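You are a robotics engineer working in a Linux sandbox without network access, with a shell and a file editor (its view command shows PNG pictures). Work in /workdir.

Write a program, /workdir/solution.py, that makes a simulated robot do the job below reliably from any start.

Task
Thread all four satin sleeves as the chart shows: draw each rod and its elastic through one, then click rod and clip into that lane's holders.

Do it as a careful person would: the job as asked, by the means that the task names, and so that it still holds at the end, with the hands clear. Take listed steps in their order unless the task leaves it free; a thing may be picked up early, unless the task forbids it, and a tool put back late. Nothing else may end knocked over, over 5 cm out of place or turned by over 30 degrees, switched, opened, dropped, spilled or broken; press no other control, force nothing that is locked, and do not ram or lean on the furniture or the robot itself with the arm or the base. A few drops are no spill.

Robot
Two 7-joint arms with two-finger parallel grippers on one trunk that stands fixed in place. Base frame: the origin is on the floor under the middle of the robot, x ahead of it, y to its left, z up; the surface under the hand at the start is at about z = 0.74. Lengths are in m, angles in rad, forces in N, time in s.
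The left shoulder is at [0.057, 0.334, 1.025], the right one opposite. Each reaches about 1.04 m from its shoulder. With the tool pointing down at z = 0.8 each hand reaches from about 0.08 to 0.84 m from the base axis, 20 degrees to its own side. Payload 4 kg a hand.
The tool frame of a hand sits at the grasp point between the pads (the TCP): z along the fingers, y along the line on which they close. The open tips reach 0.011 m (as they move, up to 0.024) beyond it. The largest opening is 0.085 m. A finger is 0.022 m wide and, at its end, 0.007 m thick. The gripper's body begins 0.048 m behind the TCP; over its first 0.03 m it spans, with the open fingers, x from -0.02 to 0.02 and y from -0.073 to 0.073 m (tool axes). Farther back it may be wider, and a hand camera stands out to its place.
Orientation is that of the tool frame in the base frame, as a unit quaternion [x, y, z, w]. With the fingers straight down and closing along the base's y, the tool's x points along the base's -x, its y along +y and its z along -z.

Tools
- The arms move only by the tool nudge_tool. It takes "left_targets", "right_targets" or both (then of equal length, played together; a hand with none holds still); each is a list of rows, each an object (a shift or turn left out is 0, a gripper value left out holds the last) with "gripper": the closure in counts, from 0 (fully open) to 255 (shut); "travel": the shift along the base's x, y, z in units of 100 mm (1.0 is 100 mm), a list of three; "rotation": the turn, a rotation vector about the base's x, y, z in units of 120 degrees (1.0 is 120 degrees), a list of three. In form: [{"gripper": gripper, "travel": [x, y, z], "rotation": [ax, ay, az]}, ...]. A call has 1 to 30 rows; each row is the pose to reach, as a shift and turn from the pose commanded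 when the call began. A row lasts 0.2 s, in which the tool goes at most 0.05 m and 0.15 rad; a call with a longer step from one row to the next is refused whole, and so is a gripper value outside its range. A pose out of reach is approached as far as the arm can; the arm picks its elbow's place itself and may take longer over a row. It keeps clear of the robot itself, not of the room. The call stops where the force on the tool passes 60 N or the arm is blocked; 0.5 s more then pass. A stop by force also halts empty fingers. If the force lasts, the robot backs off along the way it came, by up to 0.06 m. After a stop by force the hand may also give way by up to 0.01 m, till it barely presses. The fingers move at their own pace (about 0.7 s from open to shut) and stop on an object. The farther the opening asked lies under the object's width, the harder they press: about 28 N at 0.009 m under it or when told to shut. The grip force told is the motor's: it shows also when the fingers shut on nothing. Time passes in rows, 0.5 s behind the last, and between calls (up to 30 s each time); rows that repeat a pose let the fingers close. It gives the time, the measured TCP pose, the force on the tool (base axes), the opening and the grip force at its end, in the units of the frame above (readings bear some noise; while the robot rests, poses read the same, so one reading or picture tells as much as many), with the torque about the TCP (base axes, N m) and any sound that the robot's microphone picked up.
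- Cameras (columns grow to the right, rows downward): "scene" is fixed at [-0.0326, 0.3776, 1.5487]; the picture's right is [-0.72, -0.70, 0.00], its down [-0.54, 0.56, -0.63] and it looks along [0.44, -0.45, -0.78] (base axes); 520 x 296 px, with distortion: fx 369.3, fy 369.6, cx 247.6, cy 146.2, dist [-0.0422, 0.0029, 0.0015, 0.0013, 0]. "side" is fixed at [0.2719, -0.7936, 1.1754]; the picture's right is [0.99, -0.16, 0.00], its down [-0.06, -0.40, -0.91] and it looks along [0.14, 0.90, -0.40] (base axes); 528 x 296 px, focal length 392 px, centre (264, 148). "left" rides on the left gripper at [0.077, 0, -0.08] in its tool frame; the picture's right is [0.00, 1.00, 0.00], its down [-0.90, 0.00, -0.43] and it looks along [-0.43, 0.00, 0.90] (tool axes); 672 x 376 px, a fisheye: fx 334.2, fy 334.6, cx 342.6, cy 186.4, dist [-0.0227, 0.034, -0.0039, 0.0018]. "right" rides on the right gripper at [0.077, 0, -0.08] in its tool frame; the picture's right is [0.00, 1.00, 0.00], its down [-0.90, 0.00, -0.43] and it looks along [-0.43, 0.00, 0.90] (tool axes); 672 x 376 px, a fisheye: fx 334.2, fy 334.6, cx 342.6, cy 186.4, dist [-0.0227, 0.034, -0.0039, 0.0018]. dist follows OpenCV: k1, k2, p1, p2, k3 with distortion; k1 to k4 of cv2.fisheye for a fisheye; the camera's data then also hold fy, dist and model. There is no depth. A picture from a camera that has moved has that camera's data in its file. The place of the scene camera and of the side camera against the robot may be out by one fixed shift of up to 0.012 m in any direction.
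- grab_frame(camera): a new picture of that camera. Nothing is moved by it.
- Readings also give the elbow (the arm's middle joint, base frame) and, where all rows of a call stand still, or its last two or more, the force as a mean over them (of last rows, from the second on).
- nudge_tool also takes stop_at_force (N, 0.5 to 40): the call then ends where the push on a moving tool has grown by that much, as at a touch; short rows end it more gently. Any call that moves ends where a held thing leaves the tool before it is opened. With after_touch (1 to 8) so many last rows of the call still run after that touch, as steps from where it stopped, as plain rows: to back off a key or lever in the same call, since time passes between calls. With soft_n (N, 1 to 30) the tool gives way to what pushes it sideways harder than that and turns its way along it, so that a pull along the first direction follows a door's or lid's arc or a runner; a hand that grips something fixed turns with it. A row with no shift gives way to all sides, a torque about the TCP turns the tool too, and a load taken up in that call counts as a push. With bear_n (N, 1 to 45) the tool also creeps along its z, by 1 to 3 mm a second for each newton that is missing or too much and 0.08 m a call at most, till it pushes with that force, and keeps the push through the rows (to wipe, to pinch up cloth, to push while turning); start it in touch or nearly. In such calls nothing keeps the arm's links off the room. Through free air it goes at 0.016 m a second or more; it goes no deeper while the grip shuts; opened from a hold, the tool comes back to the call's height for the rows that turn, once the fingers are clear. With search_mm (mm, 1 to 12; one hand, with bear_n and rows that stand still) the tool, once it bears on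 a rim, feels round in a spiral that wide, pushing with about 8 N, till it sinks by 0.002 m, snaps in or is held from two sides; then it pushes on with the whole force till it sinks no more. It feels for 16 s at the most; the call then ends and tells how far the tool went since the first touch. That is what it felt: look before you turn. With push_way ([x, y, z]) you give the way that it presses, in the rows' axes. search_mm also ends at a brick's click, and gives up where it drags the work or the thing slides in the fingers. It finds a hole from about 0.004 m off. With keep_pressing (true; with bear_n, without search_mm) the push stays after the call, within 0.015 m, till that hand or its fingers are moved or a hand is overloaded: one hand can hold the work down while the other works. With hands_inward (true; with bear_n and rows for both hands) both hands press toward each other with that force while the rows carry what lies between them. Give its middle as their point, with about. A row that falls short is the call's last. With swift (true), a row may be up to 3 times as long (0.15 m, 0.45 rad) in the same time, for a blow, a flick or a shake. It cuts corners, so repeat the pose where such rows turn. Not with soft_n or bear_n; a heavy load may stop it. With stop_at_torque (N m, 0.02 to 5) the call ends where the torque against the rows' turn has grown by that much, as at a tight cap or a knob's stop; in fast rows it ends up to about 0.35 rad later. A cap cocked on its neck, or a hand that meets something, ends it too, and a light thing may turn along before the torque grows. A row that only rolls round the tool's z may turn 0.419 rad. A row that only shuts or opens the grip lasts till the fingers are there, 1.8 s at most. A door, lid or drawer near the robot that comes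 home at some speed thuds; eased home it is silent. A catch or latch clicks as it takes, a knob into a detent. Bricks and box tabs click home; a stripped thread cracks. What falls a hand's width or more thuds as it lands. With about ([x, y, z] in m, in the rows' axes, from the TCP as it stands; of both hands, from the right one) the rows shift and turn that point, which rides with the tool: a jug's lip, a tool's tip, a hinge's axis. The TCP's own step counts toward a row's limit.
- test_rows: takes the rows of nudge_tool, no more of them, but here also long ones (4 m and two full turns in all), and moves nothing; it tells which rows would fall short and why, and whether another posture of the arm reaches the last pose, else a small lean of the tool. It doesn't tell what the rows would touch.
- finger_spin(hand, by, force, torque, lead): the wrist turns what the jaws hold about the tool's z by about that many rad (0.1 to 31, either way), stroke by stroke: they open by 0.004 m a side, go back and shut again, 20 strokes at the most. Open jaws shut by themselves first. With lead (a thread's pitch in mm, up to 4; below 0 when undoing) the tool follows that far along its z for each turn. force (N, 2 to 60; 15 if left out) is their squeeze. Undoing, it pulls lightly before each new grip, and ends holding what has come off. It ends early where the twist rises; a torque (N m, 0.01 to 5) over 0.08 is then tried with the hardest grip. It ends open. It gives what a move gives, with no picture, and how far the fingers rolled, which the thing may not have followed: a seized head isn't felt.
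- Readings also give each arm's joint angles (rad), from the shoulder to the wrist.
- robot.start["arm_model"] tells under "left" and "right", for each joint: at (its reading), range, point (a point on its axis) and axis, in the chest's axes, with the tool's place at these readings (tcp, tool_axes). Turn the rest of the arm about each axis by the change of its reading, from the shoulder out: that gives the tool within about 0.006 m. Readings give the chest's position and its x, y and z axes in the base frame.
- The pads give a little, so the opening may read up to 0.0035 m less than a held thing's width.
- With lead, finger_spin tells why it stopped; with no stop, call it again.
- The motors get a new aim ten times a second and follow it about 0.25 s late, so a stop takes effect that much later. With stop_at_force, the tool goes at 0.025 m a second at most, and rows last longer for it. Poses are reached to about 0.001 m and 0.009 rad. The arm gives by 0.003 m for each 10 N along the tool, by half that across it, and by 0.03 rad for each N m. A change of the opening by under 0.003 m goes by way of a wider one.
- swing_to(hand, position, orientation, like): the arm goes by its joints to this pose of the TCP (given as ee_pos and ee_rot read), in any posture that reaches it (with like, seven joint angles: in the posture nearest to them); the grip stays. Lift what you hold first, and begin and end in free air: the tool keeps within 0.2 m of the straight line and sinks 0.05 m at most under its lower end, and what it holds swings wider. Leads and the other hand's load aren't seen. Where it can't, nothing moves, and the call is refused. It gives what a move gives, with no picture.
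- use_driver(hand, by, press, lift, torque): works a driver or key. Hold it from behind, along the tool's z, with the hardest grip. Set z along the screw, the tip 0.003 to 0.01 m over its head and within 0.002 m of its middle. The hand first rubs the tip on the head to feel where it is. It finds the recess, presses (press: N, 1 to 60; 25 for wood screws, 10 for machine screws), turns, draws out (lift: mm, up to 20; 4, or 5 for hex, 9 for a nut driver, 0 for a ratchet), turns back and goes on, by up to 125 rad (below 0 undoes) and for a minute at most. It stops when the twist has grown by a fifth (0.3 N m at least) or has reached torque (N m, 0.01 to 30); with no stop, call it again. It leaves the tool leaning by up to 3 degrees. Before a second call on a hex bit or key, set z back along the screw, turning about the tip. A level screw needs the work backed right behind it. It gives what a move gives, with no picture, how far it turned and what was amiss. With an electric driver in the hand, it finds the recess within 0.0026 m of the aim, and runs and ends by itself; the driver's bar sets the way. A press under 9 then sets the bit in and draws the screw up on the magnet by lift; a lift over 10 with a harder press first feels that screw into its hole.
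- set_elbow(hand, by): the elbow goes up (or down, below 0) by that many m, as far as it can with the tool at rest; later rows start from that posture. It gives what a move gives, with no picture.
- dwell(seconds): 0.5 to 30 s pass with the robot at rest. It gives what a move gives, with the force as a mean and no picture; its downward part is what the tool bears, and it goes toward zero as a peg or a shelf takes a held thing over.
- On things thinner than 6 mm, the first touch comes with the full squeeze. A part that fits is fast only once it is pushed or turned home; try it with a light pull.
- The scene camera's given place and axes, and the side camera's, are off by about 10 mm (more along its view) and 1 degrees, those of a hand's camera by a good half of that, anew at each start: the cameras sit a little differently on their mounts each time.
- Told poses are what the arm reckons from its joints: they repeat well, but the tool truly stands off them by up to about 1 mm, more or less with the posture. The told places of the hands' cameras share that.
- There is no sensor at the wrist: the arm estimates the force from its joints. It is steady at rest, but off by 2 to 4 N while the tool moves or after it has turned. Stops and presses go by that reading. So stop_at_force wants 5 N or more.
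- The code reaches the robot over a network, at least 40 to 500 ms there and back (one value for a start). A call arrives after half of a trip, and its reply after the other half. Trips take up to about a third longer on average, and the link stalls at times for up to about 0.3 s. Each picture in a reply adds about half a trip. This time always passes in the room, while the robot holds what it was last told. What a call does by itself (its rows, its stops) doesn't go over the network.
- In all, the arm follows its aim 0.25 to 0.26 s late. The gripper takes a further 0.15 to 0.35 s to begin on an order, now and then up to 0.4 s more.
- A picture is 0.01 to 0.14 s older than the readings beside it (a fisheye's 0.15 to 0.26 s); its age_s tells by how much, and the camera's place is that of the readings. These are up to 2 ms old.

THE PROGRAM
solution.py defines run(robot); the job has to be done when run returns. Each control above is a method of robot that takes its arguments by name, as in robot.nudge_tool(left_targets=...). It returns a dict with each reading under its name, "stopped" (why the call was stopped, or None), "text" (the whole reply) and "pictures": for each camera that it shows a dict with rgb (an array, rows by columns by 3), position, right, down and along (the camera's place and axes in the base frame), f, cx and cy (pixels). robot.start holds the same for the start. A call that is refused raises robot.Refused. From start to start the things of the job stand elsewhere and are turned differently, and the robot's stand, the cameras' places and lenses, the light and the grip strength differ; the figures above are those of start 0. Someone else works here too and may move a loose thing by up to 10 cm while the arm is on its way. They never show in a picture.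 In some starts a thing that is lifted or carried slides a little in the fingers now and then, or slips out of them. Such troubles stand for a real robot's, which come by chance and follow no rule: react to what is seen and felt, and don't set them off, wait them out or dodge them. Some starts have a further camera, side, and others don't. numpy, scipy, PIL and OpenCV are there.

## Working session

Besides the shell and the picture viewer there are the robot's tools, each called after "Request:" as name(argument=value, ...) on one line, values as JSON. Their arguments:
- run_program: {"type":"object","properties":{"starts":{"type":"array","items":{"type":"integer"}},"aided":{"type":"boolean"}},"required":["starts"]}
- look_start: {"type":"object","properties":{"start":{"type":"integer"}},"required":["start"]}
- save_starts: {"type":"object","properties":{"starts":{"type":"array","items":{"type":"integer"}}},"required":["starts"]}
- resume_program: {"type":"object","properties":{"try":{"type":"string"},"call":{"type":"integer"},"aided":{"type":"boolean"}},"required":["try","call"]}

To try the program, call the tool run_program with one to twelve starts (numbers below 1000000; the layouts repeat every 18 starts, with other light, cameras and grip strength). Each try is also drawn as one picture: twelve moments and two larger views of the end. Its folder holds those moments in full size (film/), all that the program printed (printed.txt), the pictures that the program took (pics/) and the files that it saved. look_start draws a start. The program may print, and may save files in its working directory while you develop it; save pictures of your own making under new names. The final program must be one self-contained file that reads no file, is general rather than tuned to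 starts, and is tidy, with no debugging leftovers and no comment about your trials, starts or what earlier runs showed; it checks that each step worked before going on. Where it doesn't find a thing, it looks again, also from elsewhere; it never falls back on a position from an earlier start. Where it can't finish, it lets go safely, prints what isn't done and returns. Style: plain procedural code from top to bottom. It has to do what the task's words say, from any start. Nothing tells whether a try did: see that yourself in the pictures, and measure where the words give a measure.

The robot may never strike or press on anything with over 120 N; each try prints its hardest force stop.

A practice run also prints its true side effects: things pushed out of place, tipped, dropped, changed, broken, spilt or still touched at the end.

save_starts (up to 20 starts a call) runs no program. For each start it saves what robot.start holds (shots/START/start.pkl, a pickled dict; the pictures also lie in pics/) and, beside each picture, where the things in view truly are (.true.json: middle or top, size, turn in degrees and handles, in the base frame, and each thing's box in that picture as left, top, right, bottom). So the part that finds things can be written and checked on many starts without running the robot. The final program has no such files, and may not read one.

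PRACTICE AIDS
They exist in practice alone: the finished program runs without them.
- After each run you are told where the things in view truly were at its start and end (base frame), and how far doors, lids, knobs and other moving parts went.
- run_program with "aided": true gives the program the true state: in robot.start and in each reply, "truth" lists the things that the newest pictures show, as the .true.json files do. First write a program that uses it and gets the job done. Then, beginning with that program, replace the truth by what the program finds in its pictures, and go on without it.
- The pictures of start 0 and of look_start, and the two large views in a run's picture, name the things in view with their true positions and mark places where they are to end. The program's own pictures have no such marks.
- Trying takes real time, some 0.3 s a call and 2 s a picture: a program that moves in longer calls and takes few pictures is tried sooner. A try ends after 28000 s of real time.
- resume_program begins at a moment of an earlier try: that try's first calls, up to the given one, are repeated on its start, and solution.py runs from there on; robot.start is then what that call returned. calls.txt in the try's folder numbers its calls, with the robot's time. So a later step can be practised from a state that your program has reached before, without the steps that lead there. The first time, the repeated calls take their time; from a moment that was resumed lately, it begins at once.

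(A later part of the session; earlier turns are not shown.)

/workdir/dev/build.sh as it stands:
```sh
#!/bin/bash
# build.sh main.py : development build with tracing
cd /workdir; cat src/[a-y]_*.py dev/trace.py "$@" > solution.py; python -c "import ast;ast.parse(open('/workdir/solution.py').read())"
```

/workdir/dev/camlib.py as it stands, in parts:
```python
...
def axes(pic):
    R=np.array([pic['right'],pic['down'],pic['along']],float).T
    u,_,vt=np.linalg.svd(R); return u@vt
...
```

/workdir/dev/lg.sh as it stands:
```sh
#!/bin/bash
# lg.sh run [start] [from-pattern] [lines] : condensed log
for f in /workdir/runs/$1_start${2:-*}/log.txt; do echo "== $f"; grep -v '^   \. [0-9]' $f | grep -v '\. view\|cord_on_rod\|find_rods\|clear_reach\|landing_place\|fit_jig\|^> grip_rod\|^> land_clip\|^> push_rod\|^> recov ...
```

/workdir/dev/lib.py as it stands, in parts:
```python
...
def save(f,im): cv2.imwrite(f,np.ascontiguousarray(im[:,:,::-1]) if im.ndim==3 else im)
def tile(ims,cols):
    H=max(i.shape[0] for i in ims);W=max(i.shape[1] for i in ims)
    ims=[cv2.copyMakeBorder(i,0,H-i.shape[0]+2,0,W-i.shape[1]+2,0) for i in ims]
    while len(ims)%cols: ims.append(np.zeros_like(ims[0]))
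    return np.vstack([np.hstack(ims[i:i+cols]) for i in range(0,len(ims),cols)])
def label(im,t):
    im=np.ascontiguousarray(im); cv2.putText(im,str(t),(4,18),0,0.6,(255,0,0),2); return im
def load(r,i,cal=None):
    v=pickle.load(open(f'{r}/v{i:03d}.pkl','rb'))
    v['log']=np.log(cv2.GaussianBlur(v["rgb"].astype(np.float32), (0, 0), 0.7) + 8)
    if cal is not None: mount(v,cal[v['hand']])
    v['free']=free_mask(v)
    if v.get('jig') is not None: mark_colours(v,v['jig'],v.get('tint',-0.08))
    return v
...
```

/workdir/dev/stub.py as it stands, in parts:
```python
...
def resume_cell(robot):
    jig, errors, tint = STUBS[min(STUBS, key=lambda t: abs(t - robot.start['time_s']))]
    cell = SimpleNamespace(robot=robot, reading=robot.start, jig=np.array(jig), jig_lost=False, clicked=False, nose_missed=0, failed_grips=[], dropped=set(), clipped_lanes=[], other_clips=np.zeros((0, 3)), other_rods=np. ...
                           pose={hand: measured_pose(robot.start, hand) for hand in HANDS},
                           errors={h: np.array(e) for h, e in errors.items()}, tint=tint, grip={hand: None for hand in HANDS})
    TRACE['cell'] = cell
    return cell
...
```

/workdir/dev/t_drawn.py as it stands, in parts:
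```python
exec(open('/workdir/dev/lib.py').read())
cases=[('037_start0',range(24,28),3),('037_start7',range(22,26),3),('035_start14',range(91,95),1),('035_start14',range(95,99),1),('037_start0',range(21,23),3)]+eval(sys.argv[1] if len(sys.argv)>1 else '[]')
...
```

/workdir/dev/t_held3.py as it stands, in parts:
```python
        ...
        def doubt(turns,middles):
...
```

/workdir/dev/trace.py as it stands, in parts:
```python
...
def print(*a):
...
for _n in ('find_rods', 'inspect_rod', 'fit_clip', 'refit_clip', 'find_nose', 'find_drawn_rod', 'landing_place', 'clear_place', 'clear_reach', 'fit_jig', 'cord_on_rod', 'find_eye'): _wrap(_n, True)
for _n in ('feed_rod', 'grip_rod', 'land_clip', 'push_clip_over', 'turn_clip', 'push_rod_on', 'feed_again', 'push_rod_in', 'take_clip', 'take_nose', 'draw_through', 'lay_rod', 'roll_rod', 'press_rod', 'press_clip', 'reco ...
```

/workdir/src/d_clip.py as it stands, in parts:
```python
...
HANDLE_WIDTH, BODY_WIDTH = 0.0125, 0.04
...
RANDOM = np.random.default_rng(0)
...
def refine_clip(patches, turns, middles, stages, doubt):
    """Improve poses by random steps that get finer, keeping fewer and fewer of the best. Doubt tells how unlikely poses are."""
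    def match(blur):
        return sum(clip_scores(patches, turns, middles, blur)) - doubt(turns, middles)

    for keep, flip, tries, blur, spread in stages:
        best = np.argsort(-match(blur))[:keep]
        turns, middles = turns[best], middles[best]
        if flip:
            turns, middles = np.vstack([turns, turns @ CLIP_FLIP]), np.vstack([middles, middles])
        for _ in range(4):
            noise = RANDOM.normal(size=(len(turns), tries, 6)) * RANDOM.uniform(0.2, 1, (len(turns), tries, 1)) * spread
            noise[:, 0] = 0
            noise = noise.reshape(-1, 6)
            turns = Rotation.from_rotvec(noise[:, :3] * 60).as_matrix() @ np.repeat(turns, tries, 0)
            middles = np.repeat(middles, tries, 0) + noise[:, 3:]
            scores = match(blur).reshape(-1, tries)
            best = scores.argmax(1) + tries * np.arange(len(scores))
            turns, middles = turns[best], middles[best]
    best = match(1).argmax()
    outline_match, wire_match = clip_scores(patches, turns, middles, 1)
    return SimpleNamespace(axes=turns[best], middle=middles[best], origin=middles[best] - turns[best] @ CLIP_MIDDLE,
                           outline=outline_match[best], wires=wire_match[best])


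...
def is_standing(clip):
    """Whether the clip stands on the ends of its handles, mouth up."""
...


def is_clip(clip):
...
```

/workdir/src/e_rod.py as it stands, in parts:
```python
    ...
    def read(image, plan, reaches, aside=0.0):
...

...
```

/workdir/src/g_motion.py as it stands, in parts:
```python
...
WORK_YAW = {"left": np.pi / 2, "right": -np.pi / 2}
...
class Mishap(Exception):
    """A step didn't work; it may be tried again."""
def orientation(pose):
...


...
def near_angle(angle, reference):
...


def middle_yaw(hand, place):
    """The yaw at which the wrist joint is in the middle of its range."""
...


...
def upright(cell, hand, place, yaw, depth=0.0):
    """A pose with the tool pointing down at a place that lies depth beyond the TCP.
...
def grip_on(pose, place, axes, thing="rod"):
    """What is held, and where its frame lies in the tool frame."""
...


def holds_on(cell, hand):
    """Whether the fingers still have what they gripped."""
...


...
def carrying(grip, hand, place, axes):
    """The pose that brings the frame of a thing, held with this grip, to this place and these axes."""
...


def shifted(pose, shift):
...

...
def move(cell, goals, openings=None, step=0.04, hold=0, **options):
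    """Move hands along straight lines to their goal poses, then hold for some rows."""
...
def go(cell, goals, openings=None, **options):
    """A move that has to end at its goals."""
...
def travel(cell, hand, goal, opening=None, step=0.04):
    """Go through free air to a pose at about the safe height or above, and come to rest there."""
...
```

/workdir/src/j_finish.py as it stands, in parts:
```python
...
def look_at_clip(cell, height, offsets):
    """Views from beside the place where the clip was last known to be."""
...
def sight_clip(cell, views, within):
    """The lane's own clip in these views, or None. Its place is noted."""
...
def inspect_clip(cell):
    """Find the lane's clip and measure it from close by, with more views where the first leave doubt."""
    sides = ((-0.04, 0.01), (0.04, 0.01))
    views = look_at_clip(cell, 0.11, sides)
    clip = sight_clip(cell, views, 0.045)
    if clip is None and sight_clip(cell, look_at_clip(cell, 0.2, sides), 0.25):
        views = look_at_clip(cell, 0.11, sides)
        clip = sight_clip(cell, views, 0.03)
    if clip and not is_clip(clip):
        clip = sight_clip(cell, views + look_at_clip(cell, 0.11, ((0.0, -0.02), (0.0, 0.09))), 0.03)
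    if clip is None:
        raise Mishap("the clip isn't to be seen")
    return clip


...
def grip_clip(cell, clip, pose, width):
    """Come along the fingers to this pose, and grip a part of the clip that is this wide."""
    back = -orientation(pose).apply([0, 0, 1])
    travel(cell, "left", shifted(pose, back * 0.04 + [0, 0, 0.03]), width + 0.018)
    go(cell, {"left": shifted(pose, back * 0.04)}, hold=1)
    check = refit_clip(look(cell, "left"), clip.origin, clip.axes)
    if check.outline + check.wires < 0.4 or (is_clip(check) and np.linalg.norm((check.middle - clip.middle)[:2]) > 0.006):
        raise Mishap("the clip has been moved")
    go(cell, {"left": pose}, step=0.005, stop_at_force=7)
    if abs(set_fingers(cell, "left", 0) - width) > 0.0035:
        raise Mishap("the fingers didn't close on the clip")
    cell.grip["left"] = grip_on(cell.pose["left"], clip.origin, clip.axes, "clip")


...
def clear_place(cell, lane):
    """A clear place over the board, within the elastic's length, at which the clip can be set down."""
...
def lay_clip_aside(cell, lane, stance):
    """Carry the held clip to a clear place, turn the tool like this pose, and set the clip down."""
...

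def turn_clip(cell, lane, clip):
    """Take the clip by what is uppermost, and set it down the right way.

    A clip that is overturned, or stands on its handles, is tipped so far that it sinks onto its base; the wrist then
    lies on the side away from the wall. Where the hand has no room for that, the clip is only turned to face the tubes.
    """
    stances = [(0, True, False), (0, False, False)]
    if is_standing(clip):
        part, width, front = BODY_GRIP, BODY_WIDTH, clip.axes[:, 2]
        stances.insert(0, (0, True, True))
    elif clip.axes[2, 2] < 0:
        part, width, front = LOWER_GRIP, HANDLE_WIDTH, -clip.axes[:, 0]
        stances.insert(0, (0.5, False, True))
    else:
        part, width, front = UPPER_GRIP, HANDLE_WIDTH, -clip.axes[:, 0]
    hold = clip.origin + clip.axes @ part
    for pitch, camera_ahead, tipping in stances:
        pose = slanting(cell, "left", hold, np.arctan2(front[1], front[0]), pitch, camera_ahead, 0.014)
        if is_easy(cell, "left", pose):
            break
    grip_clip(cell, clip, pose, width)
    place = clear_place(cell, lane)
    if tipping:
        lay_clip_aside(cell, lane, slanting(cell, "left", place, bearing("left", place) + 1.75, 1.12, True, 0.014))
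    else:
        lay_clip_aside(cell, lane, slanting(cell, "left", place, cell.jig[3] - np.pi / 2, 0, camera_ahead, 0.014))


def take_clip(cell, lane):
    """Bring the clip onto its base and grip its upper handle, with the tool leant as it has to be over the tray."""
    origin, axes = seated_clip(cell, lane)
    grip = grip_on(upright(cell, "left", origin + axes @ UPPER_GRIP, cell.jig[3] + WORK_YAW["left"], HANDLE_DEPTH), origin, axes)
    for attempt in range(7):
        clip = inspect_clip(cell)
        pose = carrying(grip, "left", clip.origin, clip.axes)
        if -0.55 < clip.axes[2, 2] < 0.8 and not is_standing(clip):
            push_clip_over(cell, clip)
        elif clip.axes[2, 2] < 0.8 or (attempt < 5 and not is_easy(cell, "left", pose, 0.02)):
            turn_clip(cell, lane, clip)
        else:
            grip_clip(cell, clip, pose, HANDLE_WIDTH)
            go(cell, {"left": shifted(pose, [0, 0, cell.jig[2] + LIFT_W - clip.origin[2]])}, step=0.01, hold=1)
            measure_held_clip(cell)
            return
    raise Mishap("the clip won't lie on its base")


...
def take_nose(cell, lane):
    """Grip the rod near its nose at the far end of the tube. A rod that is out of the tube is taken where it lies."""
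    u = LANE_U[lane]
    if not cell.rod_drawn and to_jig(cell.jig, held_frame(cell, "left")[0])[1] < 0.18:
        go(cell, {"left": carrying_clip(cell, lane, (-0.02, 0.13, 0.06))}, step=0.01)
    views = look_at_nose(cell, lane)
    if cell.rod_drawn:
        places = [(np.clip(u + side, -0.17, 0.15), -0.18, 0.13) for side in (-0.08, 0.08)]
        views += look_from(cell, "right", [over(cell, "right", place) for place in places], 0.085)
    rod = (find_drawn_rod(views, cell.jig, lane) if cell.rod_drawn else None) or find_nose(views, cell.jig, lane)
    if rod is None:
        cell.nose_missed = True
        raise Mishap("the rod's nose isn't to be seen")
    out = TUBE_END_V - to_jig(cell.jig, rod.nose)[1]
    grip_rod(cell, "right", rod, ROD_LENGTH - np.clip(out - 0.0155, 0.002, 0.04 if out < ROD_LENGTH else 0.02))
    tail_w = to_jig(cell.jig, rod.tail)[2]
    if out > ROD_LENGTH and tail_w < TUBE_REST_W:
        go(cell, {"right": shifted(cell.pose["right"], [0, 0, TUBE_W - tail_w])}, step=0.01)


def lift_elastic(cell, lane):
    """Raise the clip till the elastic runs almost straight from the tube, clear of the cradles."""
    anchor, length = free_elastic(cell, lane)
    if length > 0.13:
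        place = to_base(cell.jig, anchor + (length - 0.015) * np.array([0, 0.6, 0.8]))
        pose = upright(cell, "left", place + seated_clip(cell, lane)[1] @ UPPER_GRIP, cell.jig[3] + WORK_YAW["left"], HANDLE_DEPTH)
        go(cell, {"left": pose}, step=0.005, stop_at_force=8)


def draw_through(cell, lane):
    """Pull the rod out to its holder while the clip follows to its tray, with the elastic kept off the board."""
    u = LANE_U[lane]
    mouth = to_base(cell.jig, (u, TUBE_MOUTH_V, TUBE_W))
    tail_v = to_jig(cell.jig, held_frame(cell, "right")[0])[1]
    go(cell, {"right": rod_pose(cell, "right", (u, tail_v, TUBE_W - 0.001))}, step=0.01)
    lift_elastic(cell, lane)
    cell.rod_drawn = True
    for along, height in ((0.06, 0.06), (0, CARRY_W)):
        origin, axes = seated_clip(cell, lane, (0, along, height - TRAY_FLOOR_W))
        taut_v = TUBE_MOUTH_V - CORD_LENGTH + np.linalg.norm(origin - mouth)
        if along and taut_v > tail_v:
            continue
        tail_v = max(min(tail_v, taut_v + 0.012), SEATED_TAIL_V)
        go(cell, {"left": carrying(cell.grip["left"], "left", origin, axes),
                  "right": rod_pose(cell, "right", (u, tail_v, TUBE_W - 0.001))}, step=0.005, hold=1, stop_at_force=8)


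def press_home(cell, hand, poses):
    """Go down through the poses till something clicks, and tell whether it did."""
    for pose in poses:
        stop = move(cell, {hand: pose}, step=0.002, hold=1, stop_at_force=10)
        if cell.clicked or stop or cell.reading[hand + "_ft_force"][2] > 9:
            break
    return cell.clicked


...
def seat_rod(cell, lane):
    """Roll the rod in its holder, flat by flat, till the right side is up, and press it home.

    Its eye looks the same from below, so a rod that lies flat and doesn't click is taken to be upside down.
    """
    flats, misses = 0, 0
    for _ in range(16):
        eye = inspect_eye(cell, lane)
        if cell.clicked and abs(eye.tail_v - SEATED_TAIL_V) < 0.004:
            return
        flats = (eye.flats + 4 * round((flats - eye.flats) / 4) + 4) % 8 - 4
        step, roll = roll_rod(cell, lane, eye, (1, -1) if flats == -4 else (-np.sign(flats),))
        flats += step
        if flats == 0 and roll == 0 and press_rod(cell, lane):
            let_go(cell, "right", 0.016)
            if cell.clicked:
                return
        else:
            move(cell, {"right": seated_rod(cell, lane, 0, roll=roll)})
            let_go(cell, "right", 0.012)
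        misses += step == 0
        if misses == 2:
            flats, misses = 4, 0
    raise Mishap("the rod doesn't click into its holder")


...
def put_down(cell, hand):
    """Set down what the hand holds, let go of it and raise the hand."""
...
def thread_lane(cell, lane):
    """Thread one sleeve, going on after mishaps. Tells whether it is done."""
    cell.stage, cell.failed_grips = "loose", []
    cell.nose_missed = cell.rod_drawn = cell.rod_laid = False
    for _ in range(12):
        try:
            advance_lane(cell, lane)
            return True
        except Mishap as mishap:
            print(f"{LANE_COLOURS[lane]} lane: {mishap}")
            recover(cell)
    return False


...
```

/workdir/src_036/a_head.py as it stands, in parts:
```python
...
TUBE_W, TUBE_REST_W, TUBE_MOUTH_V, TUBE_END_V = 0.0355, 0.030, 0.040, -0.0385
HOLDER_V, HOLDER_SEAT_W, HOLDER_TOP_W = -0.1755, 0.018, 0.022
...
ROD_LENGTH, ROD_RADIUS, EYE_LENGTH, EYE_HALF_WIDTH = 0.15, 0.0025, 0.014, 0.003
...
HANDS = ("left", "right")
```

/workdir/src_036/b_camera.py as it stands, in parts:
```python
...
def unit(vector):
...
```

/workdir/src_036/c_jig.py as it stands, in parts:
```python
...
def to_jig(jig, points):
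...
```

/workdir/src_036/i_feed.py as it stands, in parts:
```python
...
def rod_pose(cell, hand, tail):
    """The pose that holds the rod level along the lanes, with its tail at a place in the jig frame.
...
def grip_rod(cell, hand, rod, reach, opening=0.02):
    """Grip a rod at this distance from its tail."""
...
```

```bash
cd /workdir && python3 - <<'EOF'
import sys; sys.path.insert(0,'/workdir/dev'); from ed import *
sub(D,"outline=outline_match[best], wires=wire_match[best])","outline=outline_match[best], wires=wire_match[best], doubt=doubt(turns, middles)[best])")
sub(J,'''    if clip and not is_clip(clip):
        clip = sight_clip(cell, views + look_at_clip(cell, 0.11, ((0.0, -0.02), (0.0, 0.09))), 0.03)
''','''    if clip and (not is_clip(clip) or clip.doubt > 0.15 or cell.missed_grips):
        more = np.array([(0.0, -0.02), (0.0, 0.09)]) + RANDOM.uniform(-0.02, 0.02, (2, 2))
        clip = sight_clip(cell, views + look_at_clip(cell, 0.11, more), 0.045)
''')
sub(J,'''    back = -orientation(pose).apply([0, 0, 1])
    travel(cell, "left", shifted(pose, back * 0.04 + [0, 0, 0.03]), width + 0.018)
''','''    back = -orientation(pose).apply([0, 0, 1])
    cell.missed_grips += 1
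    travel(cell, "left", shifted(pose, back * 0.04 + [0, 0, 0.03]), width + 0.018)
''')
sub(J,'''        raise Mishap("the fingers didn't close on the clip")
    cell.grip["left"] = grip_on(cell.pose["left"], clip.origin, clip.axes, "clip")
''','''        raise Mishap("the fingers didn't close on the clip")
    cell.grip["left"], cell.missed_grips = grip_on(cell.pose["left"], clip.origin, clip.axes, "clip"), 0
''')
sub(J,'''def turn_clip(''','''def free_clip(cell, lane, clip):
    """Take a clip whose handles can't be got at by its body, and set it down in the open."""
    yaw = np.arctan2(-clip.axes[0, 1], clip.axes[1, 1])
    yaw = min(near_angle(yaw + np.array([0, np.pi]), middle_yaw("left", clip.middle)), key=lambda yaw: abs(yaw - WORK_YAW["left"]))
    grip_clip(cell, clip, upright(cell, "left", clip.middle, yaw, 0.019), BODY_WIDTH)
    lay_clip_aside(cell, lane, upright(cell, "left", clear_place(cell, lane), yaw))


def turn_clip(''')
sub(J,'''        if -0.55 < clip.axes[2, 2] < 0.8 and not is_standing(clip):
''','''        if cell.missed_grips % 3 == 2 and abs(clip.axes[2, 1]) < 0.5:
            free_clip(cell, lane, clip)
        elif -0.55 < clip.axes[2, 2] < 0.8 and not is_standing(clip):
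''')
sub(J,'''    out = TUBE_END_V - to_jig(cell.jig, rod.nose)[1]
    grip_rod(cell, "right", rod, ROD_LENGTH - np.clip(out - 0.0155, 0.002, 0.04 if out < ROD_LENGTH else 0.02))
    tail_w = to_jig(cell.jig, rod.tail)[2]
    if out > ROD_LENGTH and tail_w < TUBE_REST_W:
''','''    reaches = ROD_LENGTH - np.arange(0.002, 0.08, 0.0005)
    v = to_jig(cell.jig, rod.tail + reaches[:, None] * rod.way)[:, 1]
    hemmed = np.maximum(v - TUBE_END_V + 0.0155, 0) + np.maximum(0.031 - np.abs(v - HOLDER_V), 0)
    grip_rod(cell, "right", rod, reaches[np.argmin(10 * hemmed + np.abs(reaches - 0.125))])
    _, tail_v, tail_w = to_jig(cell.jig, rod.tail)
    if tail_v < TUBE_END_V and tail_w < TUBE_REST_W:
''')
sub(J,'''def lift_elastic(''','''def pull(cell, goals):
    """A move that may tighten the elastic; if it does, the hands give way a little. Tells whether they got to their goals."""
    starts = dict(cell.pose)
    stop = move(cell, goals, step=0.005, hold=1, stop_at_force=8)
    if stop and not all(holds_on(cell, hand) for hand in HANDS):
        raise Mishap(stop)
    if stop:
        go(cell, {hand: shifted(cell.pose[hand], 0.02 * unit(starts[hand][:3] - goals[hand][:3])) for hand in goals}, step=0.005)
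    return not stop


def lift_elastic(''')
sub(J,'''        go(cell, {"left": pose}, step=0.005, stop_at_force=8)


def draw''','''        pull(cell, {"left": pose})


def draw''')
sub(J,'''        go(cell, {"left": carrying(cell.grip["left"], "left", origin, axes),
                  "right": rod_pose(cell, "right", (u, tail_v, TUBE_W - 0.001))}, step=0.005, hold=1, stop_at_force=8)
''','''        if not pull(cell, {"left": carrying(cell.grip["left"], "left", origin, axes),
                           "right": rod_pose(cell, "right", (u, tail_v, TUBE_W - 0.001))}):
            put_down(cell, "right")
            raise Mishap("the elastic is taut too soon")
    if not all(holds_on(cell, hand) for hand in HANDS):
        raise Mishap("the rod or the clip has slipped from the fingers")
''')
sub(J,'''        if cell.clicked or stop or cell.reading''','''        if cell.clicked or stop or not holds_on(cell, hand) or cell.reading''')
sub(J,'''cell.stage, cell.failed_grips = "loose", []''','''cell.stage, cell.failed_grips, cell.missed_grips = "loose", [], 0''')
sub(J,"for _ in range(12):","for _ in range(16):")
EOF
grep -n "def unit" -A3 src/b_camera.py; sed -i "s/'turn_clip', /'turn_clip', 'free_clip', /" dev/trace.py; sed -i 's/dropped=set(), /missed_grips=0, /' dev/stub.py; dev/build.sh dev/x_fault.py
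```

```text
4:def unit(vector):
5-    return vector / np.maximum(np.linalg.norm(vector, axis=-1, keepdims=True), 1e-12)
6-
7-
```

```bash
cd /workdir && python3 - <<'EOF'
import pickle
print({s:int(round(pickle.load(open(f'shots/{s}/start.pkl','rb'))['left_ee_pos'][0]*10000))%2 for s in range(18)})
EOF
sed -i "s/^def MODE.*/def MODE(cell): return 'a' if variant(cell) else 'b'/" dev/x_fault.py; dev/build.sh dev/x_fault.py
```

```text
{0: 1, 1: 0, 2: 1, 3: 0, 4: 0, 5: 0, 6: 1, 7: 1, 8: 1, 9: 1, 10: 1, 11: 1, 12: 1, 13: 1, 14: 0, 15: 0, 16: 1, 17: 0}
```

Request:
run_program(starts=[0,7,14,3], aided=true)

```text
start 0: the program ran to its end; ended at 1056 s after 627 calls; force stops 0; side effects: none; picture: runs/038_start0/film.png
truly, at the start (base frame, m): elastic cord middle [0.305, 0.106, 0.755]; stop clip middle [0.298, 0.175, 0.771], turned -90.0 degrees; jig rod middle [0.292, -0.011, 0.766], turned -90.0 degrees; elastic cord middle [0.361, 0.16, 0.753]; stop clip middle [0.412, 0.257, 0.759], turned -169.0 degrees; jig rod middle [0.368, -0.011, 0.766], turned -90.0 degrees; elastic cord middle [0.361, 0.141, 0.757]; stop clip middle [0.295, 0.238, 0.765], turned -129.0 degrees; jig rod middle [0.444, -0.009, 0.767], turned -90.0 degrees; elastic cord middle [0.581, 0.102, 0.754]; stop clip middle [0.605, 0.121, 0.766], turned -1.0 degrees; jig rod middle [0.52, -0.011, 0.766], turned -90.0 degrees; threading jig middle [0.419, -0.146, 0.773], turned -90.0 degrees; threading chart middle [0.647, -0.13, 0.886], turned -90.0 degrees
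truly, at the end (base frame, m): elastic cord middle [0.304, -0.148, 0.773]; stop clip middle [0.33, -0.055, 0.778], turned -90.0 degrees; jig rod middle [0.292, -0.321, 0.771], turned -90.0 degrees; elastic cord middle [0.377, -0.148, 0.771]; stop clip middle [0.406, -0.055, 0.778], turned -91.0 degrees; jig rod middle [0.368, -0.321, 0.771], turned -90.0 degrees; elastic cord middle [0.454, -0.147, 0.771]; stop clip middle [0.482, -0.055, 0.778], turned -91.0 degrees; jig rod middle [0.444, -0.321, 0.771], turned -90.0 degrees; elastic cord middle [0.525, -0.146, 0.774]; stop clip middle [0.558, -0.055, 0.778], turned -90.0 degrees; jig rod middle [0.52, -0.321, 0.771], turned -90.0 degrees; threading jig middle [0.419, -0.146, 0.773], turned -90.0 degrees; threading chart middle [0.647, -0.13, 0.886], turned -90.0 degrees
white lane: injected
blue lane: the fingers didn't close on the rod alone
blue lane: injected
yellow lane: injected
red lane: injected

start 7: the program ran to its end; ended at 2591 s after 1466 calls; force stops 0; side effects: none; picture: runs/038_start7/film.png
truly, at the start (base frame, m): elastic cord middle [0.252, 0.124, 0.754]; stop clip middle [0.241, 0.245, 0.759], turned -101.0 degrees; jig rod middle [0.247, -0.024, 0.766], turned -91.0 degrees; elastic cord middle [0.359, 0.132, 0.753]; stop clip middle [0.404, 0.207, 0.77], turned 101.0 degrees; jig rod middle [0.323, -0.025, 0.766], turned -91.0 degrees; elastic cord middle [0.458, 0.076, 0.755]; stop clip middle [0.572, 0.099, 0.764], turned -150.0 degrees; jig rod middle [0.399, -0.026, 0.766], turned -91.0 degrees; elastic cord middle [0.521, 0.144, 0.752]; stop clip middle [0.51, 0.205, 0.77], turned 38.0 degrees; jig rod middle [0.475, -0.027, 0.766], turned -91.0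 degrees; threading chart middle [0.597, -0.18, 0.886], turned -90.0 degrees; threading jig middle [0.373, -0.161, 0.773], turned -91.0 degrees
truly, at the end (base frame, m): elastic cord middle [0.335, -0.157, 0.773]; stop clip middle [0.361, -0.07, 0.778], turned -91.0 degrees; jig rod middle [0.32, -0.335, 0.771], turned -90.0 degrees; elastic cord middle [0.407, -0.165, 0.772]; stop clip middle [0.437, -0.071, 0.778], turned -91.0 degrees; jig rod middle [0.396, -0.336, 0.771], turned -91.0 degrees; elastic cord middle [0.489, -0.101, 0.763]; stop clip middle [0.465, -0.09, 0.79], turned -50.0 degrees; jig rod middle [0.422, -0.108, 0.756], turned 178.0 degrees; elastic cord middle [0.483, -0.156, 0.772]; stop clip middle [0.513, -0.072, 0.778], turned -91.0 degrees; jig rod middle [0.472, -0.337, 0.771], turned -91.0 degrees; threading jig middle [0.373, -0.161, 0.773], turned -91.0 degrees; threading chart middle [0.597, -0.18, 0.886], turned -90.0 degrees
white lane: injected
white lane: the clip doesn't click into its tray
white lane: the rod or the clip has slipped from the fingers
white lane: the fingers didn't close on the clip
white lane: the clip doesn't click into its tray
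white lane: stopped in row 9 (left hand): the force on the tool changed by as much as was asked; the commanded pose now lies on the row's line, as far along as the tool got
white lane: stopped in row 9 (left hand): the force on the tool changed by as much as was asked; the commanded pose now lies on the row's line, as far along as the tool got
white lane: stopped in row 7 (left hand): the force on the tool changed by as much as was asked; the commanded pose now lies on the row's line, as far along as the tool got
white lane: stopped in row 8 (left hand): the force on the tool changed by as much as was asked; the commanded pose now lies on the row's line, as far along as the tool got
white lane: stopped in row 9 (left hand): the force on the tool changed by as much as was asked; the commanded pose now lies on the row's line, as far along as the tool got
white lane: stopped in row 6 (left hand): the force on the tool changed by as much as was asked; the commanded pose now lies on the row's line, as far along as the tool got
white lane: the clip has come out of its tray again
blue lane: injected
blue lane: the clip has slipped from the fingers
blue lane: the clip doesn't click into its tray
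blue lane: the clip doesn't click into its tray
blue lane: the clip doesn't click into its tray
blue lane: the clip doesn't click into its tray
blue lane: the clip doesn't click into its tray
blue lane: the clip doesn't click into its tray
blue lane: the clip has slipped from the fingers
blue lane: the clip has slipped from the fingers
yellow lane: injected
red lane: no loose rod is to be seen
red lane: no loose rod is to be seen
red lane: no loose rod is to be seen
red lane: no loose rod is to be seen
red lane: no loose rod is to be seen
red lane: no loose rod is to be seen
red lane: no loose rod is to be seen
red lane: no loose rod is to be seen
red lane: no loose rod is to be seen
red lane: no loose rod is to be seen
red lane: no loose rod is to be seen
red lane: no loose rod is to be seen
red lane: no loose rod is to be seen
red lane: no loose rod is to be seen
red lane: no loose rod is to be seen
red lane: no loose rod is to be seen
not done: the red lane

start 14: the program ran to its end; ended at 1035 s after 601 calls; force stops 0; side effects: none; picture: runs/038_start14/film.png
truly, at the start (base frame, m): elastic cord middle [0.449, 0.319, 0.742]; stop clip middle [0.499, 0.269, 0.759], turned 162.0 degrees; jig rod middle [0.435, 0.471, 0.742], turned 101.0 degrees; elastic cord middle [0.586, 0.257, 0.754]; stop clip middle [0.594, 0.252, 0.765], turned -92.0 degrees; jig rod middle [0.554, 0.413, 0.742], turned 101.0 degrees; elastic cord middle [0.43, 0.135, 0.755]; stop clip middle [0.368, 0.215, 0.771], turned -102.0 degrees; jig rod middle [0.454, 0.005, 0.766], turned -90.0 degrees; elastic cord middle [0.543, 0.122, 0.755]; stop clip middle [0.536, 0.191, 0.771], turned -90.0 degrees; jig rod middle [0.53, 0.005, 0.766], turned -90.0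 degrees; threading chart middle [0.652, -0.181, 0.886], turned -90.0 degrees; threading jig middle [0.43, -0.13, 0.773], turned -90.0 degrees
truly, at the end (base frame, m): elastic cord middle [0.391, -0.132, 0.772]; stop clip middle [0.416, -0.039, 0.778], turned -91.0 degrees; jig rod middle [0.378, -0.305, 0.771], turned -90.0 degrees; elastic cord middle [0.304, -0.134, 0.771]; stop clip middle [0.34, -0.039, 0.778], turned -90.0 degrees; jig rod middle [0.302, -0.305, 0.771], turned -90.0 degrees; elastic cord middle [0.465, -0.133, 0.772]; stop clip middle [0.492, -0.039, 0.778], turned -90.0 degrees; jig rod middle [0.454, -0.305, 0.771], turned -90.0 degrees; elastic cord middle [0.543, -0.132, 0.772]; stop clip middle [0.568, -0.039, 0.778], turned -90.0 degrees; jig rod middle [0.53, -0.305, 0.771], turned -90.0 degrees; threading jig middle [0.43, -0.13, 0.773], turned -90.0 degrees; threading chart middle [0.652, -0.181, 0.886], turned -90.0 degrees
white lane: injected
white lane: the rod's nose isn't to be seen
blue lane: injected
yellow lane: injected
red lane: injected

start 3: the program ran to its end; ended at 1208 s after 719 calls; force stops 0; side effects: none; picture: runs/038_start3/film.png
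truly, at the start (base frame, m): elastic cord middle [0.321, 0.145, 0.755]; stop clip middle [0.342, 0.259, 0.765], turned -83.0 degrees; jig rod middle [0.302, 0.005, 0.766], turned -90.0 degrees; elastic cord middle [0.391, 0.122, 0.755]; stop clip middle [0.384, 0.191, 0.771], turned -90.0 degrees; jig rod middle [0.378, 0.005, 0.766], turned -90.0 degrees; elastic cord middle [0.42, 0.178, 0.758]; stop clip middle [0.411, 0.253, 0.765], turned -179.0 degrees; jig rod middle [0.454, 0.005, 0.766], turned -90.0 degrees; elastic cord middle [0.523, 0.136, 0.755]; stop clip middle [0.498, 0.215, 0.772], turned -135.0 degrees; jig rod middle [0.53, 0.005, 0.766], turned -90.0 degrees; threading chart middle [0.647, -0.13, 0.886], turned -90.0 degrees; threading jig middle [0.43, -0.13, 0.773], turned -90.0 degrees
truly, at the end (base frame, m): elastic cord middle [0.321, 0.145, 0.755]; stop clip middle [0.342, 0.259, 0.765], turned -83.0 degrees; jig rod middle [0.302, 0.005, 0.766], turned -90.0 degrees; elastic cord middle [0.388, -0.135, 0.773]; stop clip middle [0.39, -0.074, 0.78], turned -101.0 degrees; jig rod middle [0.378, -0.307, 0.77], turned -89.0 degrees; elastic cord middle [0.465, -0.127, 0.773]; stop clip middle [0.492, -0.039, 0.778], turned -89.0 degrees; jig rod middle [0.454, -0.305, 0.771], turned -90.0 degrees; elastic cord middle [0.541, -0.132, 0.772]; stop clip middle [0.568, -0.039, 0.778], turned -89.0 degrees; jig rod middle [0.53, -0.305, 0.771], turned -90.0 degrees; threading jig middle [0.43, -0.13, 0.773], turned -90.0 degrees; threading chart middle [0.647, -0.13, 0.886], turned -90.0 degrees
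white lane: injected
white lane: the rod's nose isn't to be seen
blue lane: injected
yellow lane: injected
yellow lane: the clip has been moved
yellow lane: the clip isn't to be seen
yellow lane: the clip isn't to be seen
yellow lane: the clip isn't to be seen
yellow lane: the clip isn't to be seen
yellow lane: the clip isn't to be seen
yellow lane: the clip isn't to be seen
yellow lane: the clip isn't to be seen
yellow lane: the clip isn't to be seen
yellow lane: the clip isn't to be seen
yellow lane: the clip isn't to be seen
yellow lane: the clip isn't to be seen
yellow lane: the clip isn't to be seen
yellow lane: the clip isn't to be seen
yellow lane: the clip isn't to be seen
not done: the yellow lane
not done: the red lane
```

```bash
cd /workdir; W=130 dev/lg.sh 038 7 "FAULT rod in" 75
```

```text
== /workdir/runs/038_start7/log.txt
> FAULT rod in tube
PRINT white lane: injected
> take_nose 3
  = find_drawn_rod rod [101.5, -28.7, 27.8]>[100.6, -178.5, 22.2] 0.27 0.00 err [1.1, -10.5, 0.2] yaw -0.2
> draw_through 3
> press_clip 3
  = refit_clip clip [140.2, 66.1, 18.5] yaw -90 tilt 0 sc 0.51 0.79 err [0.8, 1.1, -0.8] true -90.0 2
  = refit_clip clip [138.2, 64.0, 19.1] yaw -90 tilt 3 sc 0.54 0.72 err [1.2, 1.6, -1.1] true -90.0 5
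  = refit_clip clip [138.7, 65.1, 19.3] yaw -90 tilt 2 sc 0.52 0.75 err [0.4, 1.4, -0.5] true -89.0 4
  = refit_clip clip [138.4, 62.7, 20.7] yaw -90 tilt 4 sc 0.41 0.73 err [1.3, 2.1, -0.4] true -90.0 6
  = refit_clip clip [138.7, 66.0, 17.2] yaw -88 tilt 2 sc 0.34 0.68 err [0.6, 1.9, -1.6] true -89.0 3
  = clear_place [0.4694, -0.031, 0.8222]
PRINT white lane: the clip doesn't click into its tray
> take_clip 3
  = fit_clip clip [96.5, 117.7, 1.5] yaw -87 tilt 8 sc 0.56 0.67 err [1.8, 0.5, 1.4] true -81.0 0
  = refit_clip clip [95.6, 119.3, -0.6] yaw -80 tilt 1 sc 0.58 0.93 err [0.7, 1.1, 0.6] true -81.0 0
  = refit_clip clip [95.8, 119.7, 42.9] yaw -79 tilt 2 sc 0.73 0.75 err [0.5, 0.2, 0.3] true -80.0 0
> draw_through 3
PRINT white lane: the rod or the clip has slipped from the fingers
> take_clip 3
  = fit_clip clip [134.0, 70.9, 8.6] yaw -88 tilt 10 sc 0.50 1.02 err [1.0, 1.8, -2.4] true -88.0 10
> turn_clip 3
  = refit_clip clip [134.4, 70.6, 8.8] yaw -87 tilt 10 sc 0.54 0.94 err [1.1, 1.7, -2.3] true -88.0 10
PRINT white lane: the fingers didn't close on the clip
> take_clip 3
  = fit_clip clip [127.0, 67.9, 11.4] yaw -109 tilt 4 sc 0.56 1.01 err [0.8, 1.9, -0.5] true -108.0 4
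  = fit_clip clip [127.0, 68.0, 10.8] yaw -109 tilt 4 sc 0.54 0.97 err [1.3, 2.1, -0.9] true -108.0 5
  = refit_clip clip [127.3, 67.7, 11.0] yaw -109 tilt 5 sc 0.58 0.94 err [1.4, 1.9, -0.8] true -108.0 5
  = refit_clip clip [127.2, 68.0, 44.9] yaw -109 tilt 4 sc 0.52 0.82 err [1.4, 1.1, -0.8] true -108.0 5
> draw_through 3
> press_clip 3
  = refit_clip clip [140.2, 65.8, 16.9] yaw -90 tilt 2 sc 0.46 0.84 err [0.8, 2.0, -1.5] true -90.0 1
  = refit_clip clip [137.2, 64.8, 17.7] yaw -91 tilt 1 sc 0.53 0.80 err [1.3, 1.8, -0.5] true -91.0 3
  = refit_clip clip [139.0, 65.2, 18.0] yaw -91 tilt 0 sc 0.53 0.77 err [0.5, 1.4, -1.3] true -91.0 3
  = refit_clip clip [138.1, 65.3, 18.1] yaw -90 tilt 2 sc 0.52 0.78 err [1.1, 1.5, -1.2] true -90.0 4
  = refit_clip clip [139.0, 66.4, 17.8] yaw -88 tilt 3 sc 0.52 0.76 err [0.3, 1.2, -1.0] true -88.0 4
  = clear_place [0.4698, -0.0309, 0.8222]
PRINT white lane: the clip doesn't click into its tray
> take_clip 3
  = fit_clip clip [88.6, 113.3, 13.1] yaw -93 tilt 42 sc 0.61 0.94 err [0.4, 1.4, 0.1] true -93.0 42
> push_clip_over
  = fit_clip clip [107.7, 108.5, 38.5] yaw -43 tilt 100 sc 0.31 0.36 err [-7.7, 2.5, -0.3] true -83.0 0
  = fit_clip clip [120.5, 107.0, -0.5] yaw -83 tilt 1 sc 0.48 0.90 err [1.0, 1.0, 0.3] true -83.0 0
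  = refit_clip clip [120.6, 106.9, -0.6] yaw -83 tilt 0 sc 0.53 0.87 err [1.2, 1.0, 0.3] true -83.0 0
PRINT white lane: stopped in row 9 (left hand): the force on the tool changed by as much as was asked; the commanded pose now lies
> take_clip 3
  = fit_clip clip [120.6, 106.3, -1.3] yaw -82 tilt 1 sc 0.50 0.90 err [1.0, 1.1, -0.2] true -83.0 0
  = fit_clip clip [120.7, 105.9, -0.5] yaw -83 tilt 1 sc 0.51 0.92 err [0.8, 0.8, 0.4] true -83.0 0
  = refit_clip clip [120.1, 106.0, -0.8] yaw -83 tilt 1 sc 0.53 0.85 err [0.7, 0.8, 0.3] true -83.0 0
PRINT white lane: stopped in row 9 (left hand): the force on the tool changed by as much as was asked; the commanded pose now lies
> take_clip 3
  = fit_clip clip [120.5, 106.0, -1.1] yaw -82 tilt 1 sc 0.50 0.93 err [0.9, 1.8, -0.0] true -83.0 0
  = fit_clip clip [120.6, 105.8, -0.6] yaw -83 tilt 1 sc 0.51 0.93 err [0.9, 1.7, 0.3] true -83.0 0
> free_clip 3
  = refit_clip clip [120.4, 105.5, -0.8] yaw -83 tilt 1 sc 0.45 0.89 err [0.8, 1.4, 0.2] true -83.0 0
PRINT white lane: stopped in row 7 (left hand): the force on the tool changed by as much as was asked; the commanded pose now lies
> take_clip 3
  = fit_clip clip [121.8, 109.5, -0.6] yaw -96 tilt 1 sc 0.40 0.99 err [1.2, 1.2, 0.6] true -96.0 0
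  = fit_clip clip [121.8, 109.5, -0.4] yaw -96 tilt 1 sc 0.43 1.04 err [1.1, 1.4, 0.6] true -96.0 0
  = refit_clip clip [122.2, 109.6, -0.5] yaw -96 tilt 1 sc 0.46 0.92 err [1.4, 1.4, 0.5] true -96.0 0
PRINT white lane: stopped in row 8 (left hand): the force on the tool changed by as much as was asked; the commanded pose now lies
> take_clip 3
  = fit_clip clip [122.3, 109.4, -1.0] yaw -96 tilt 0 sc 0.47 1.00 err [1.5, 1.4, -0.1] true -96.0 0
  = fit_clip clip [122.4, 109.3, -0.5] yaw -96 tilt 1 sc 0.48 1.01 err [1.4, 1.3, 0.5] true -96.0 0
  = refit_clip clip [122.5, 109.5, -0.6] yaw -96 tilt 1 sc 0.56 0.92 err [1.5, 1.4, 0.4] true -96.0 0
PRINT white lane: stopped in row 9 (left hand): the force on the tool changed by as much as was asked; the commanded pose now lies
> take_clip 3
  = fit_clip clip [122.3, 109.0, -0.6] yaw -96 tilt 0 sc 0.55 1.01 err [1.4, 1.0, 0.2] true -96.0 0
  = fit_clip clip [122.3, 109.1, -1.2] yaw -96 tilt 1 sc 0.57 1.02 err [1.4, 1.1, -0.3] true -96.0 0
> free_clip 3
  = refit_clip clip [122.5, 109.3, -1.3] yaw -96 tilt 1 sc 0.61 0.91 err [1.6, 1.2, -0.3] true -96.0 0
PRINT white lane: stopped in row 6 (left hand): the force on the tool changed by as much as was asked; the commanded pose now lies
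> take_clip 3
  = fit_clip clip [123.1, 109.5, -1.7] yaw -96 tilt 1 sc 0.59 0.99 err [1.5, 1.2, -0.6] true -97.0 0
  = fit_clip clip [123.0, 109.3, -1.2] yaw -96 tilt 1 sc 0.60 1.00 err [1.3, 1.1, -0.1] true -97.0 0
```

```bash
cd /workdir && sed -n '/^> press_clip 3/,/^PRINT/p' runs/038_start7/log.txt | grep -v fit_jig | head -32 | cut -c1-130; sed -n '/^> press_clip 2/,/^PRINT/p' runs/038_start7/log.txt | grep "view" | head -8; sed -n '/^> press_clip 2/,/^PRINT/p' runs/038_start7/log.txt | grep -v fit_jig | head -22 | cut -c1-130
```

```text
> press_clip 3
   . 213.3 l [137.2, 100.2, 68.9] [90.0, -3.0, -8.0] F [-0.4, 0.5, -0.1] w 0.0124 e 0.31  
   . view 27 left
  = refit_clip clip [140.2, 66.1, 18.5] yaw -90 tilt 0 sc 0.51 0.79 err [0.8, 1.1, -0.8] true -90.0 2
   . 215.5 l [136.6, 99.6, 64.8] [89.0, -3.0, -8.0] F [-0.1, 0.9, -1.5] w 0.0124 e 0.31  
   . 217.7 l [136.8, 99.9, 57.6] [89.0, -3.0, -8.0] F [-1.1, 2.4, 3.7] w 0.0124 e 0.3  
   . 219.3 l [137.6, 99.8, 56.9] [89.0, -3.0, -8.0] F [0.8, 3.1, 5.0] w 0.0124 e 0.3  
   . 220.8 l [138.0, 99.8, 56.5] [89.0, -3.0, -8.0] F [0.0, 1.7, 6.9] w 0.0124 e 0.3  
   . 222.5 l [138.5, 100.0, 55.8] [89.0, -3.0, -8.0] F [-0.9, 4.8, 8.5] w 0.0124 e 0.3  
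   . 224.1 l [138.5, 100.1, 55.5] [89.0, -3.0, -8.0] F [-0.9, 3.2, 11.8] w 0.0124 e 0.3  
   . 225.9 l [136.5, 98.7, 68.9] [89.0, -3.0, -8.0] F [-0.1, -2.5, 1.3] w 0.0124 e 0.31  
   . view 28 left
  = refit_clip clip [138.2, 64.0, 19.1] yaw -90 tilt 3 sc 0.54 0.72 err [1.2, 1.6, -1.1] true -90.0 5
   . 228.1 l [136.4, 100.6, 64.9] [89.0, -1.0, -10.0] F [0.5, -0.8, 0.6] w 0.0124 e 0.3  
   . 230.2 l [136.2, 100.1, 56.9] [89.0, -1.0, -10.0] F [0.2, 2.1, 1.8] w 0.0124 e 0.3  
   . 231.8 l [136.7, 100.5, 56.2] [89.0, -1.0, -10.0] F [-0.1, 0.1, 2.8] w 0.0124 e 0.3  
   . 233.3 l [137.1, 100.1, 55.8] [89.0, -1.0, -10.0] F [1.0, 1.5, 7.2] w 0.0124 e 0.3  
   . 234.9 l [137.2, 100.1, 55.8] [89.0, -1.0, -10.0] F [-0.8, 1.1, 7.4] w 0.0124 e 0.3  
   . 236.4 l [137.3, 100.2, 55.6] [89.0, -1.0, -10.0] F [0.4, 1.7, 10.9] w 0.0124 e 0.29  
   . 238.2 l [136.7, 98.6, 69.3] [89.0, -1.0, -10.0] F [-0.1, -1.3, -0.2] w 0.0124 e 0.3  
   . view 29 left
  = refit_clip clip [138.7, 65.1, 19.3] yaw -90 tilt 2 sc 0.52 0.75 err [0.4, 1.4, -0.5] true -89.0 4
   . 240.4 l [136.1, 94.6, 64.6] [87.0, -0.0, -12.0] F [0.1, 0.0, 0.1] w 0.0124 e 0.29  
   . 242.5 l [136.6, 95.6, 56.9] [87.0, -0.0, -12.0] F [1.3, 0.0, 3.1] w 0.0124 e 0.28  
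   . 244.1 l [136.7, 95.8, 56.6] [87.0, -0.0, -12.0] F [0.2, 1.5, 4.5] w 0.0124 e 0.29  
   . 245.7 l [137.1, 96.7, 54.8] [87.0, -0.0, -12.0] F [-0.3, 3.0, 6.2] w 0.012 e 0.28  
   . 247.2 l [137.2, 96.6, 54.6] [87.0, -0.0, -12.0] F [0.9, 3.4, 7.7] w 0.012 e 0.28  
   . 248.8 l [137.3, 96.4, 54.5] [87.0, -0.0, -12.0] F [-0.7, 4.6, 10.7] w 0.012 e 0.28  
   . 250.6 l [136.0, 97.3, 68.5] [87.0, -0.0, -12.0] F [-0.8, -0.5, -0.8] w 0.012 e 0.29  
   . view 30 left
  = refit_clip clip [138.4, 62.7, 20.7] yaw -90 tilt 4 sc 0.41 0.73 err [1.3, 2.1, -0.4] true -90.0 6
   . 252.8 l [136.0, 97.6, 64.7] [86.0, 4.0, -14.0] F [-0.7, -0.2, -0.7] w 0.012 e 0.27  
   . view 120 left
   . view 121 left
   . view 122 left
   . view 123 left
   . view 128 left
   . view 129 left
   . view 130 left
   . view 131 left
> press_clip 2
   . 958.4 l [63.2, 97.7, 69.5] [89.0, -1.0, 0.0] F [-0.7, 0.1, -0.2] w 0.0124 e 0.32  
   . view 120 left
  = refit_clip clip [63.2, 63.8, 17.2] yaw -91 tilt 1 sc 0.43 0.76 err [-0.0, 1.3, -1.0] true -92.0 1
   . 960.6 l [62.9, 99.8, 66.1] [90.0, -2.0, 1.0] F [0.9, 0.7, -1.1] w 0.0124 e 0.33  
   . 962.8 l [63.1, 100.4, 58.4] [90.0, -2.0, 1.0] F [-0.9, 1.0, 3.8] w 0.0124 e 0.32  
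   . 964.3 l [63.1, 99.9, 56.8] [90.0, -2.0, 1.0] F [-1.9, 1.3, 2.5] w 0.0124 e 0.32  
   . 965.8 l [62.7, 99.8, 56.0] [90.0, -2.0, 1.0] F [0.0, 2.1, 4.6] w 0.0124 e 0.32  
   . 967.3 l [63.2, 99.8, 55.6] [90.0, -2.0, 1.0] F [-1.4, 1.6, 7.5] w 0.0124 e 0.32  
   . 968.9 l [63.5, 100.2, 54.9] [90.0, -2.0, 1.0] F [0.4, 4.5, 9.3] w 0.0124 e 0.32  
   . 970.6 l [62.9, 99.4, 70.5] [90.0, -2.0, 1.0] F [-0.4, 0.7, -1.0] w 0.0124 e 0.33  
   . view 121 left
  = refit_clip clip [63.1, 63.8, 20.7] yaw -93 tilt 3 sc 0.18 0.60 err [-0.4, 3.3, -2.8] true -94.0 14
   . 972.8 l [63.4, 100.6, 65.1] [92.0, 1.0, 3.0] F [1.0, -0.9, -0.2] w 0.0124 e 0.31  
   . 974.9 l [63.4, 100.7, 56.2] [92.0, 1.0, 3.0] F [-0.6, 0.2, 0.1] w 0.0124 e 0.31  
   . 976.6 l [63.4, 100.8, 55.3] [92.0, 1.0, 3.0] F [-1.0, 0.9, 2.1] w 0.0124 e 0.31  
   . 978.1 l [63.7, 100.7, 54.4] [92.0, 1.0, 3.0] F [-0.6, 1.4, 5.5] w 0.0124 e 0.31  
   . 979.8 l [64.1, 101.1, 53.9] [92.0, 1.0, 3.0] F [-1.9, 3.5, 7.7] w 0.0124 e 0.31  
   . 981.4 l [64.3, 101.4, 53.5] [92.0, 1.0, 3.0] F [-1.7, 2.0, 9.3] w 0.0124 e 0.31  
   . 983.2 l [62.9, 98.8, 69.0] [92.0, 1.0, 3.0] F [-2.2, -0.3, -0.7] w 0.0124 e 0.31  
   . view 122 left
  = refit_clip clip [62.6, 58.7, 26.3] yaw -95 tilt 13 sc 0.31 0.62 err [0.4, 2.1, -1.8] true -95.0 15
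```

```bash
cd /workdir && cat > dev/t_z.py <<'EOF'
exec(open('/workdir/dev/lib.py').read())
r=sys.argv[1]; ims=[]
for i in map(int,sys.argv[2:]):
    im=load(r,i)['rgb'][40:320,240:450]
    im=np.clip((im/255.)**0.75*255,0,255).astype(np.uint8)
    ims.append(label(cv2.resize(im,None,fx=1.5,fy=1.5,interpolation=cv2.INTER_CUBIC),i))
save('v/m.png',tile(ims,4))
EOF
python3 dev/t_z.py runs/038_start7 27 28 29 31 120 121 122 128
```

```text
(no output)
```

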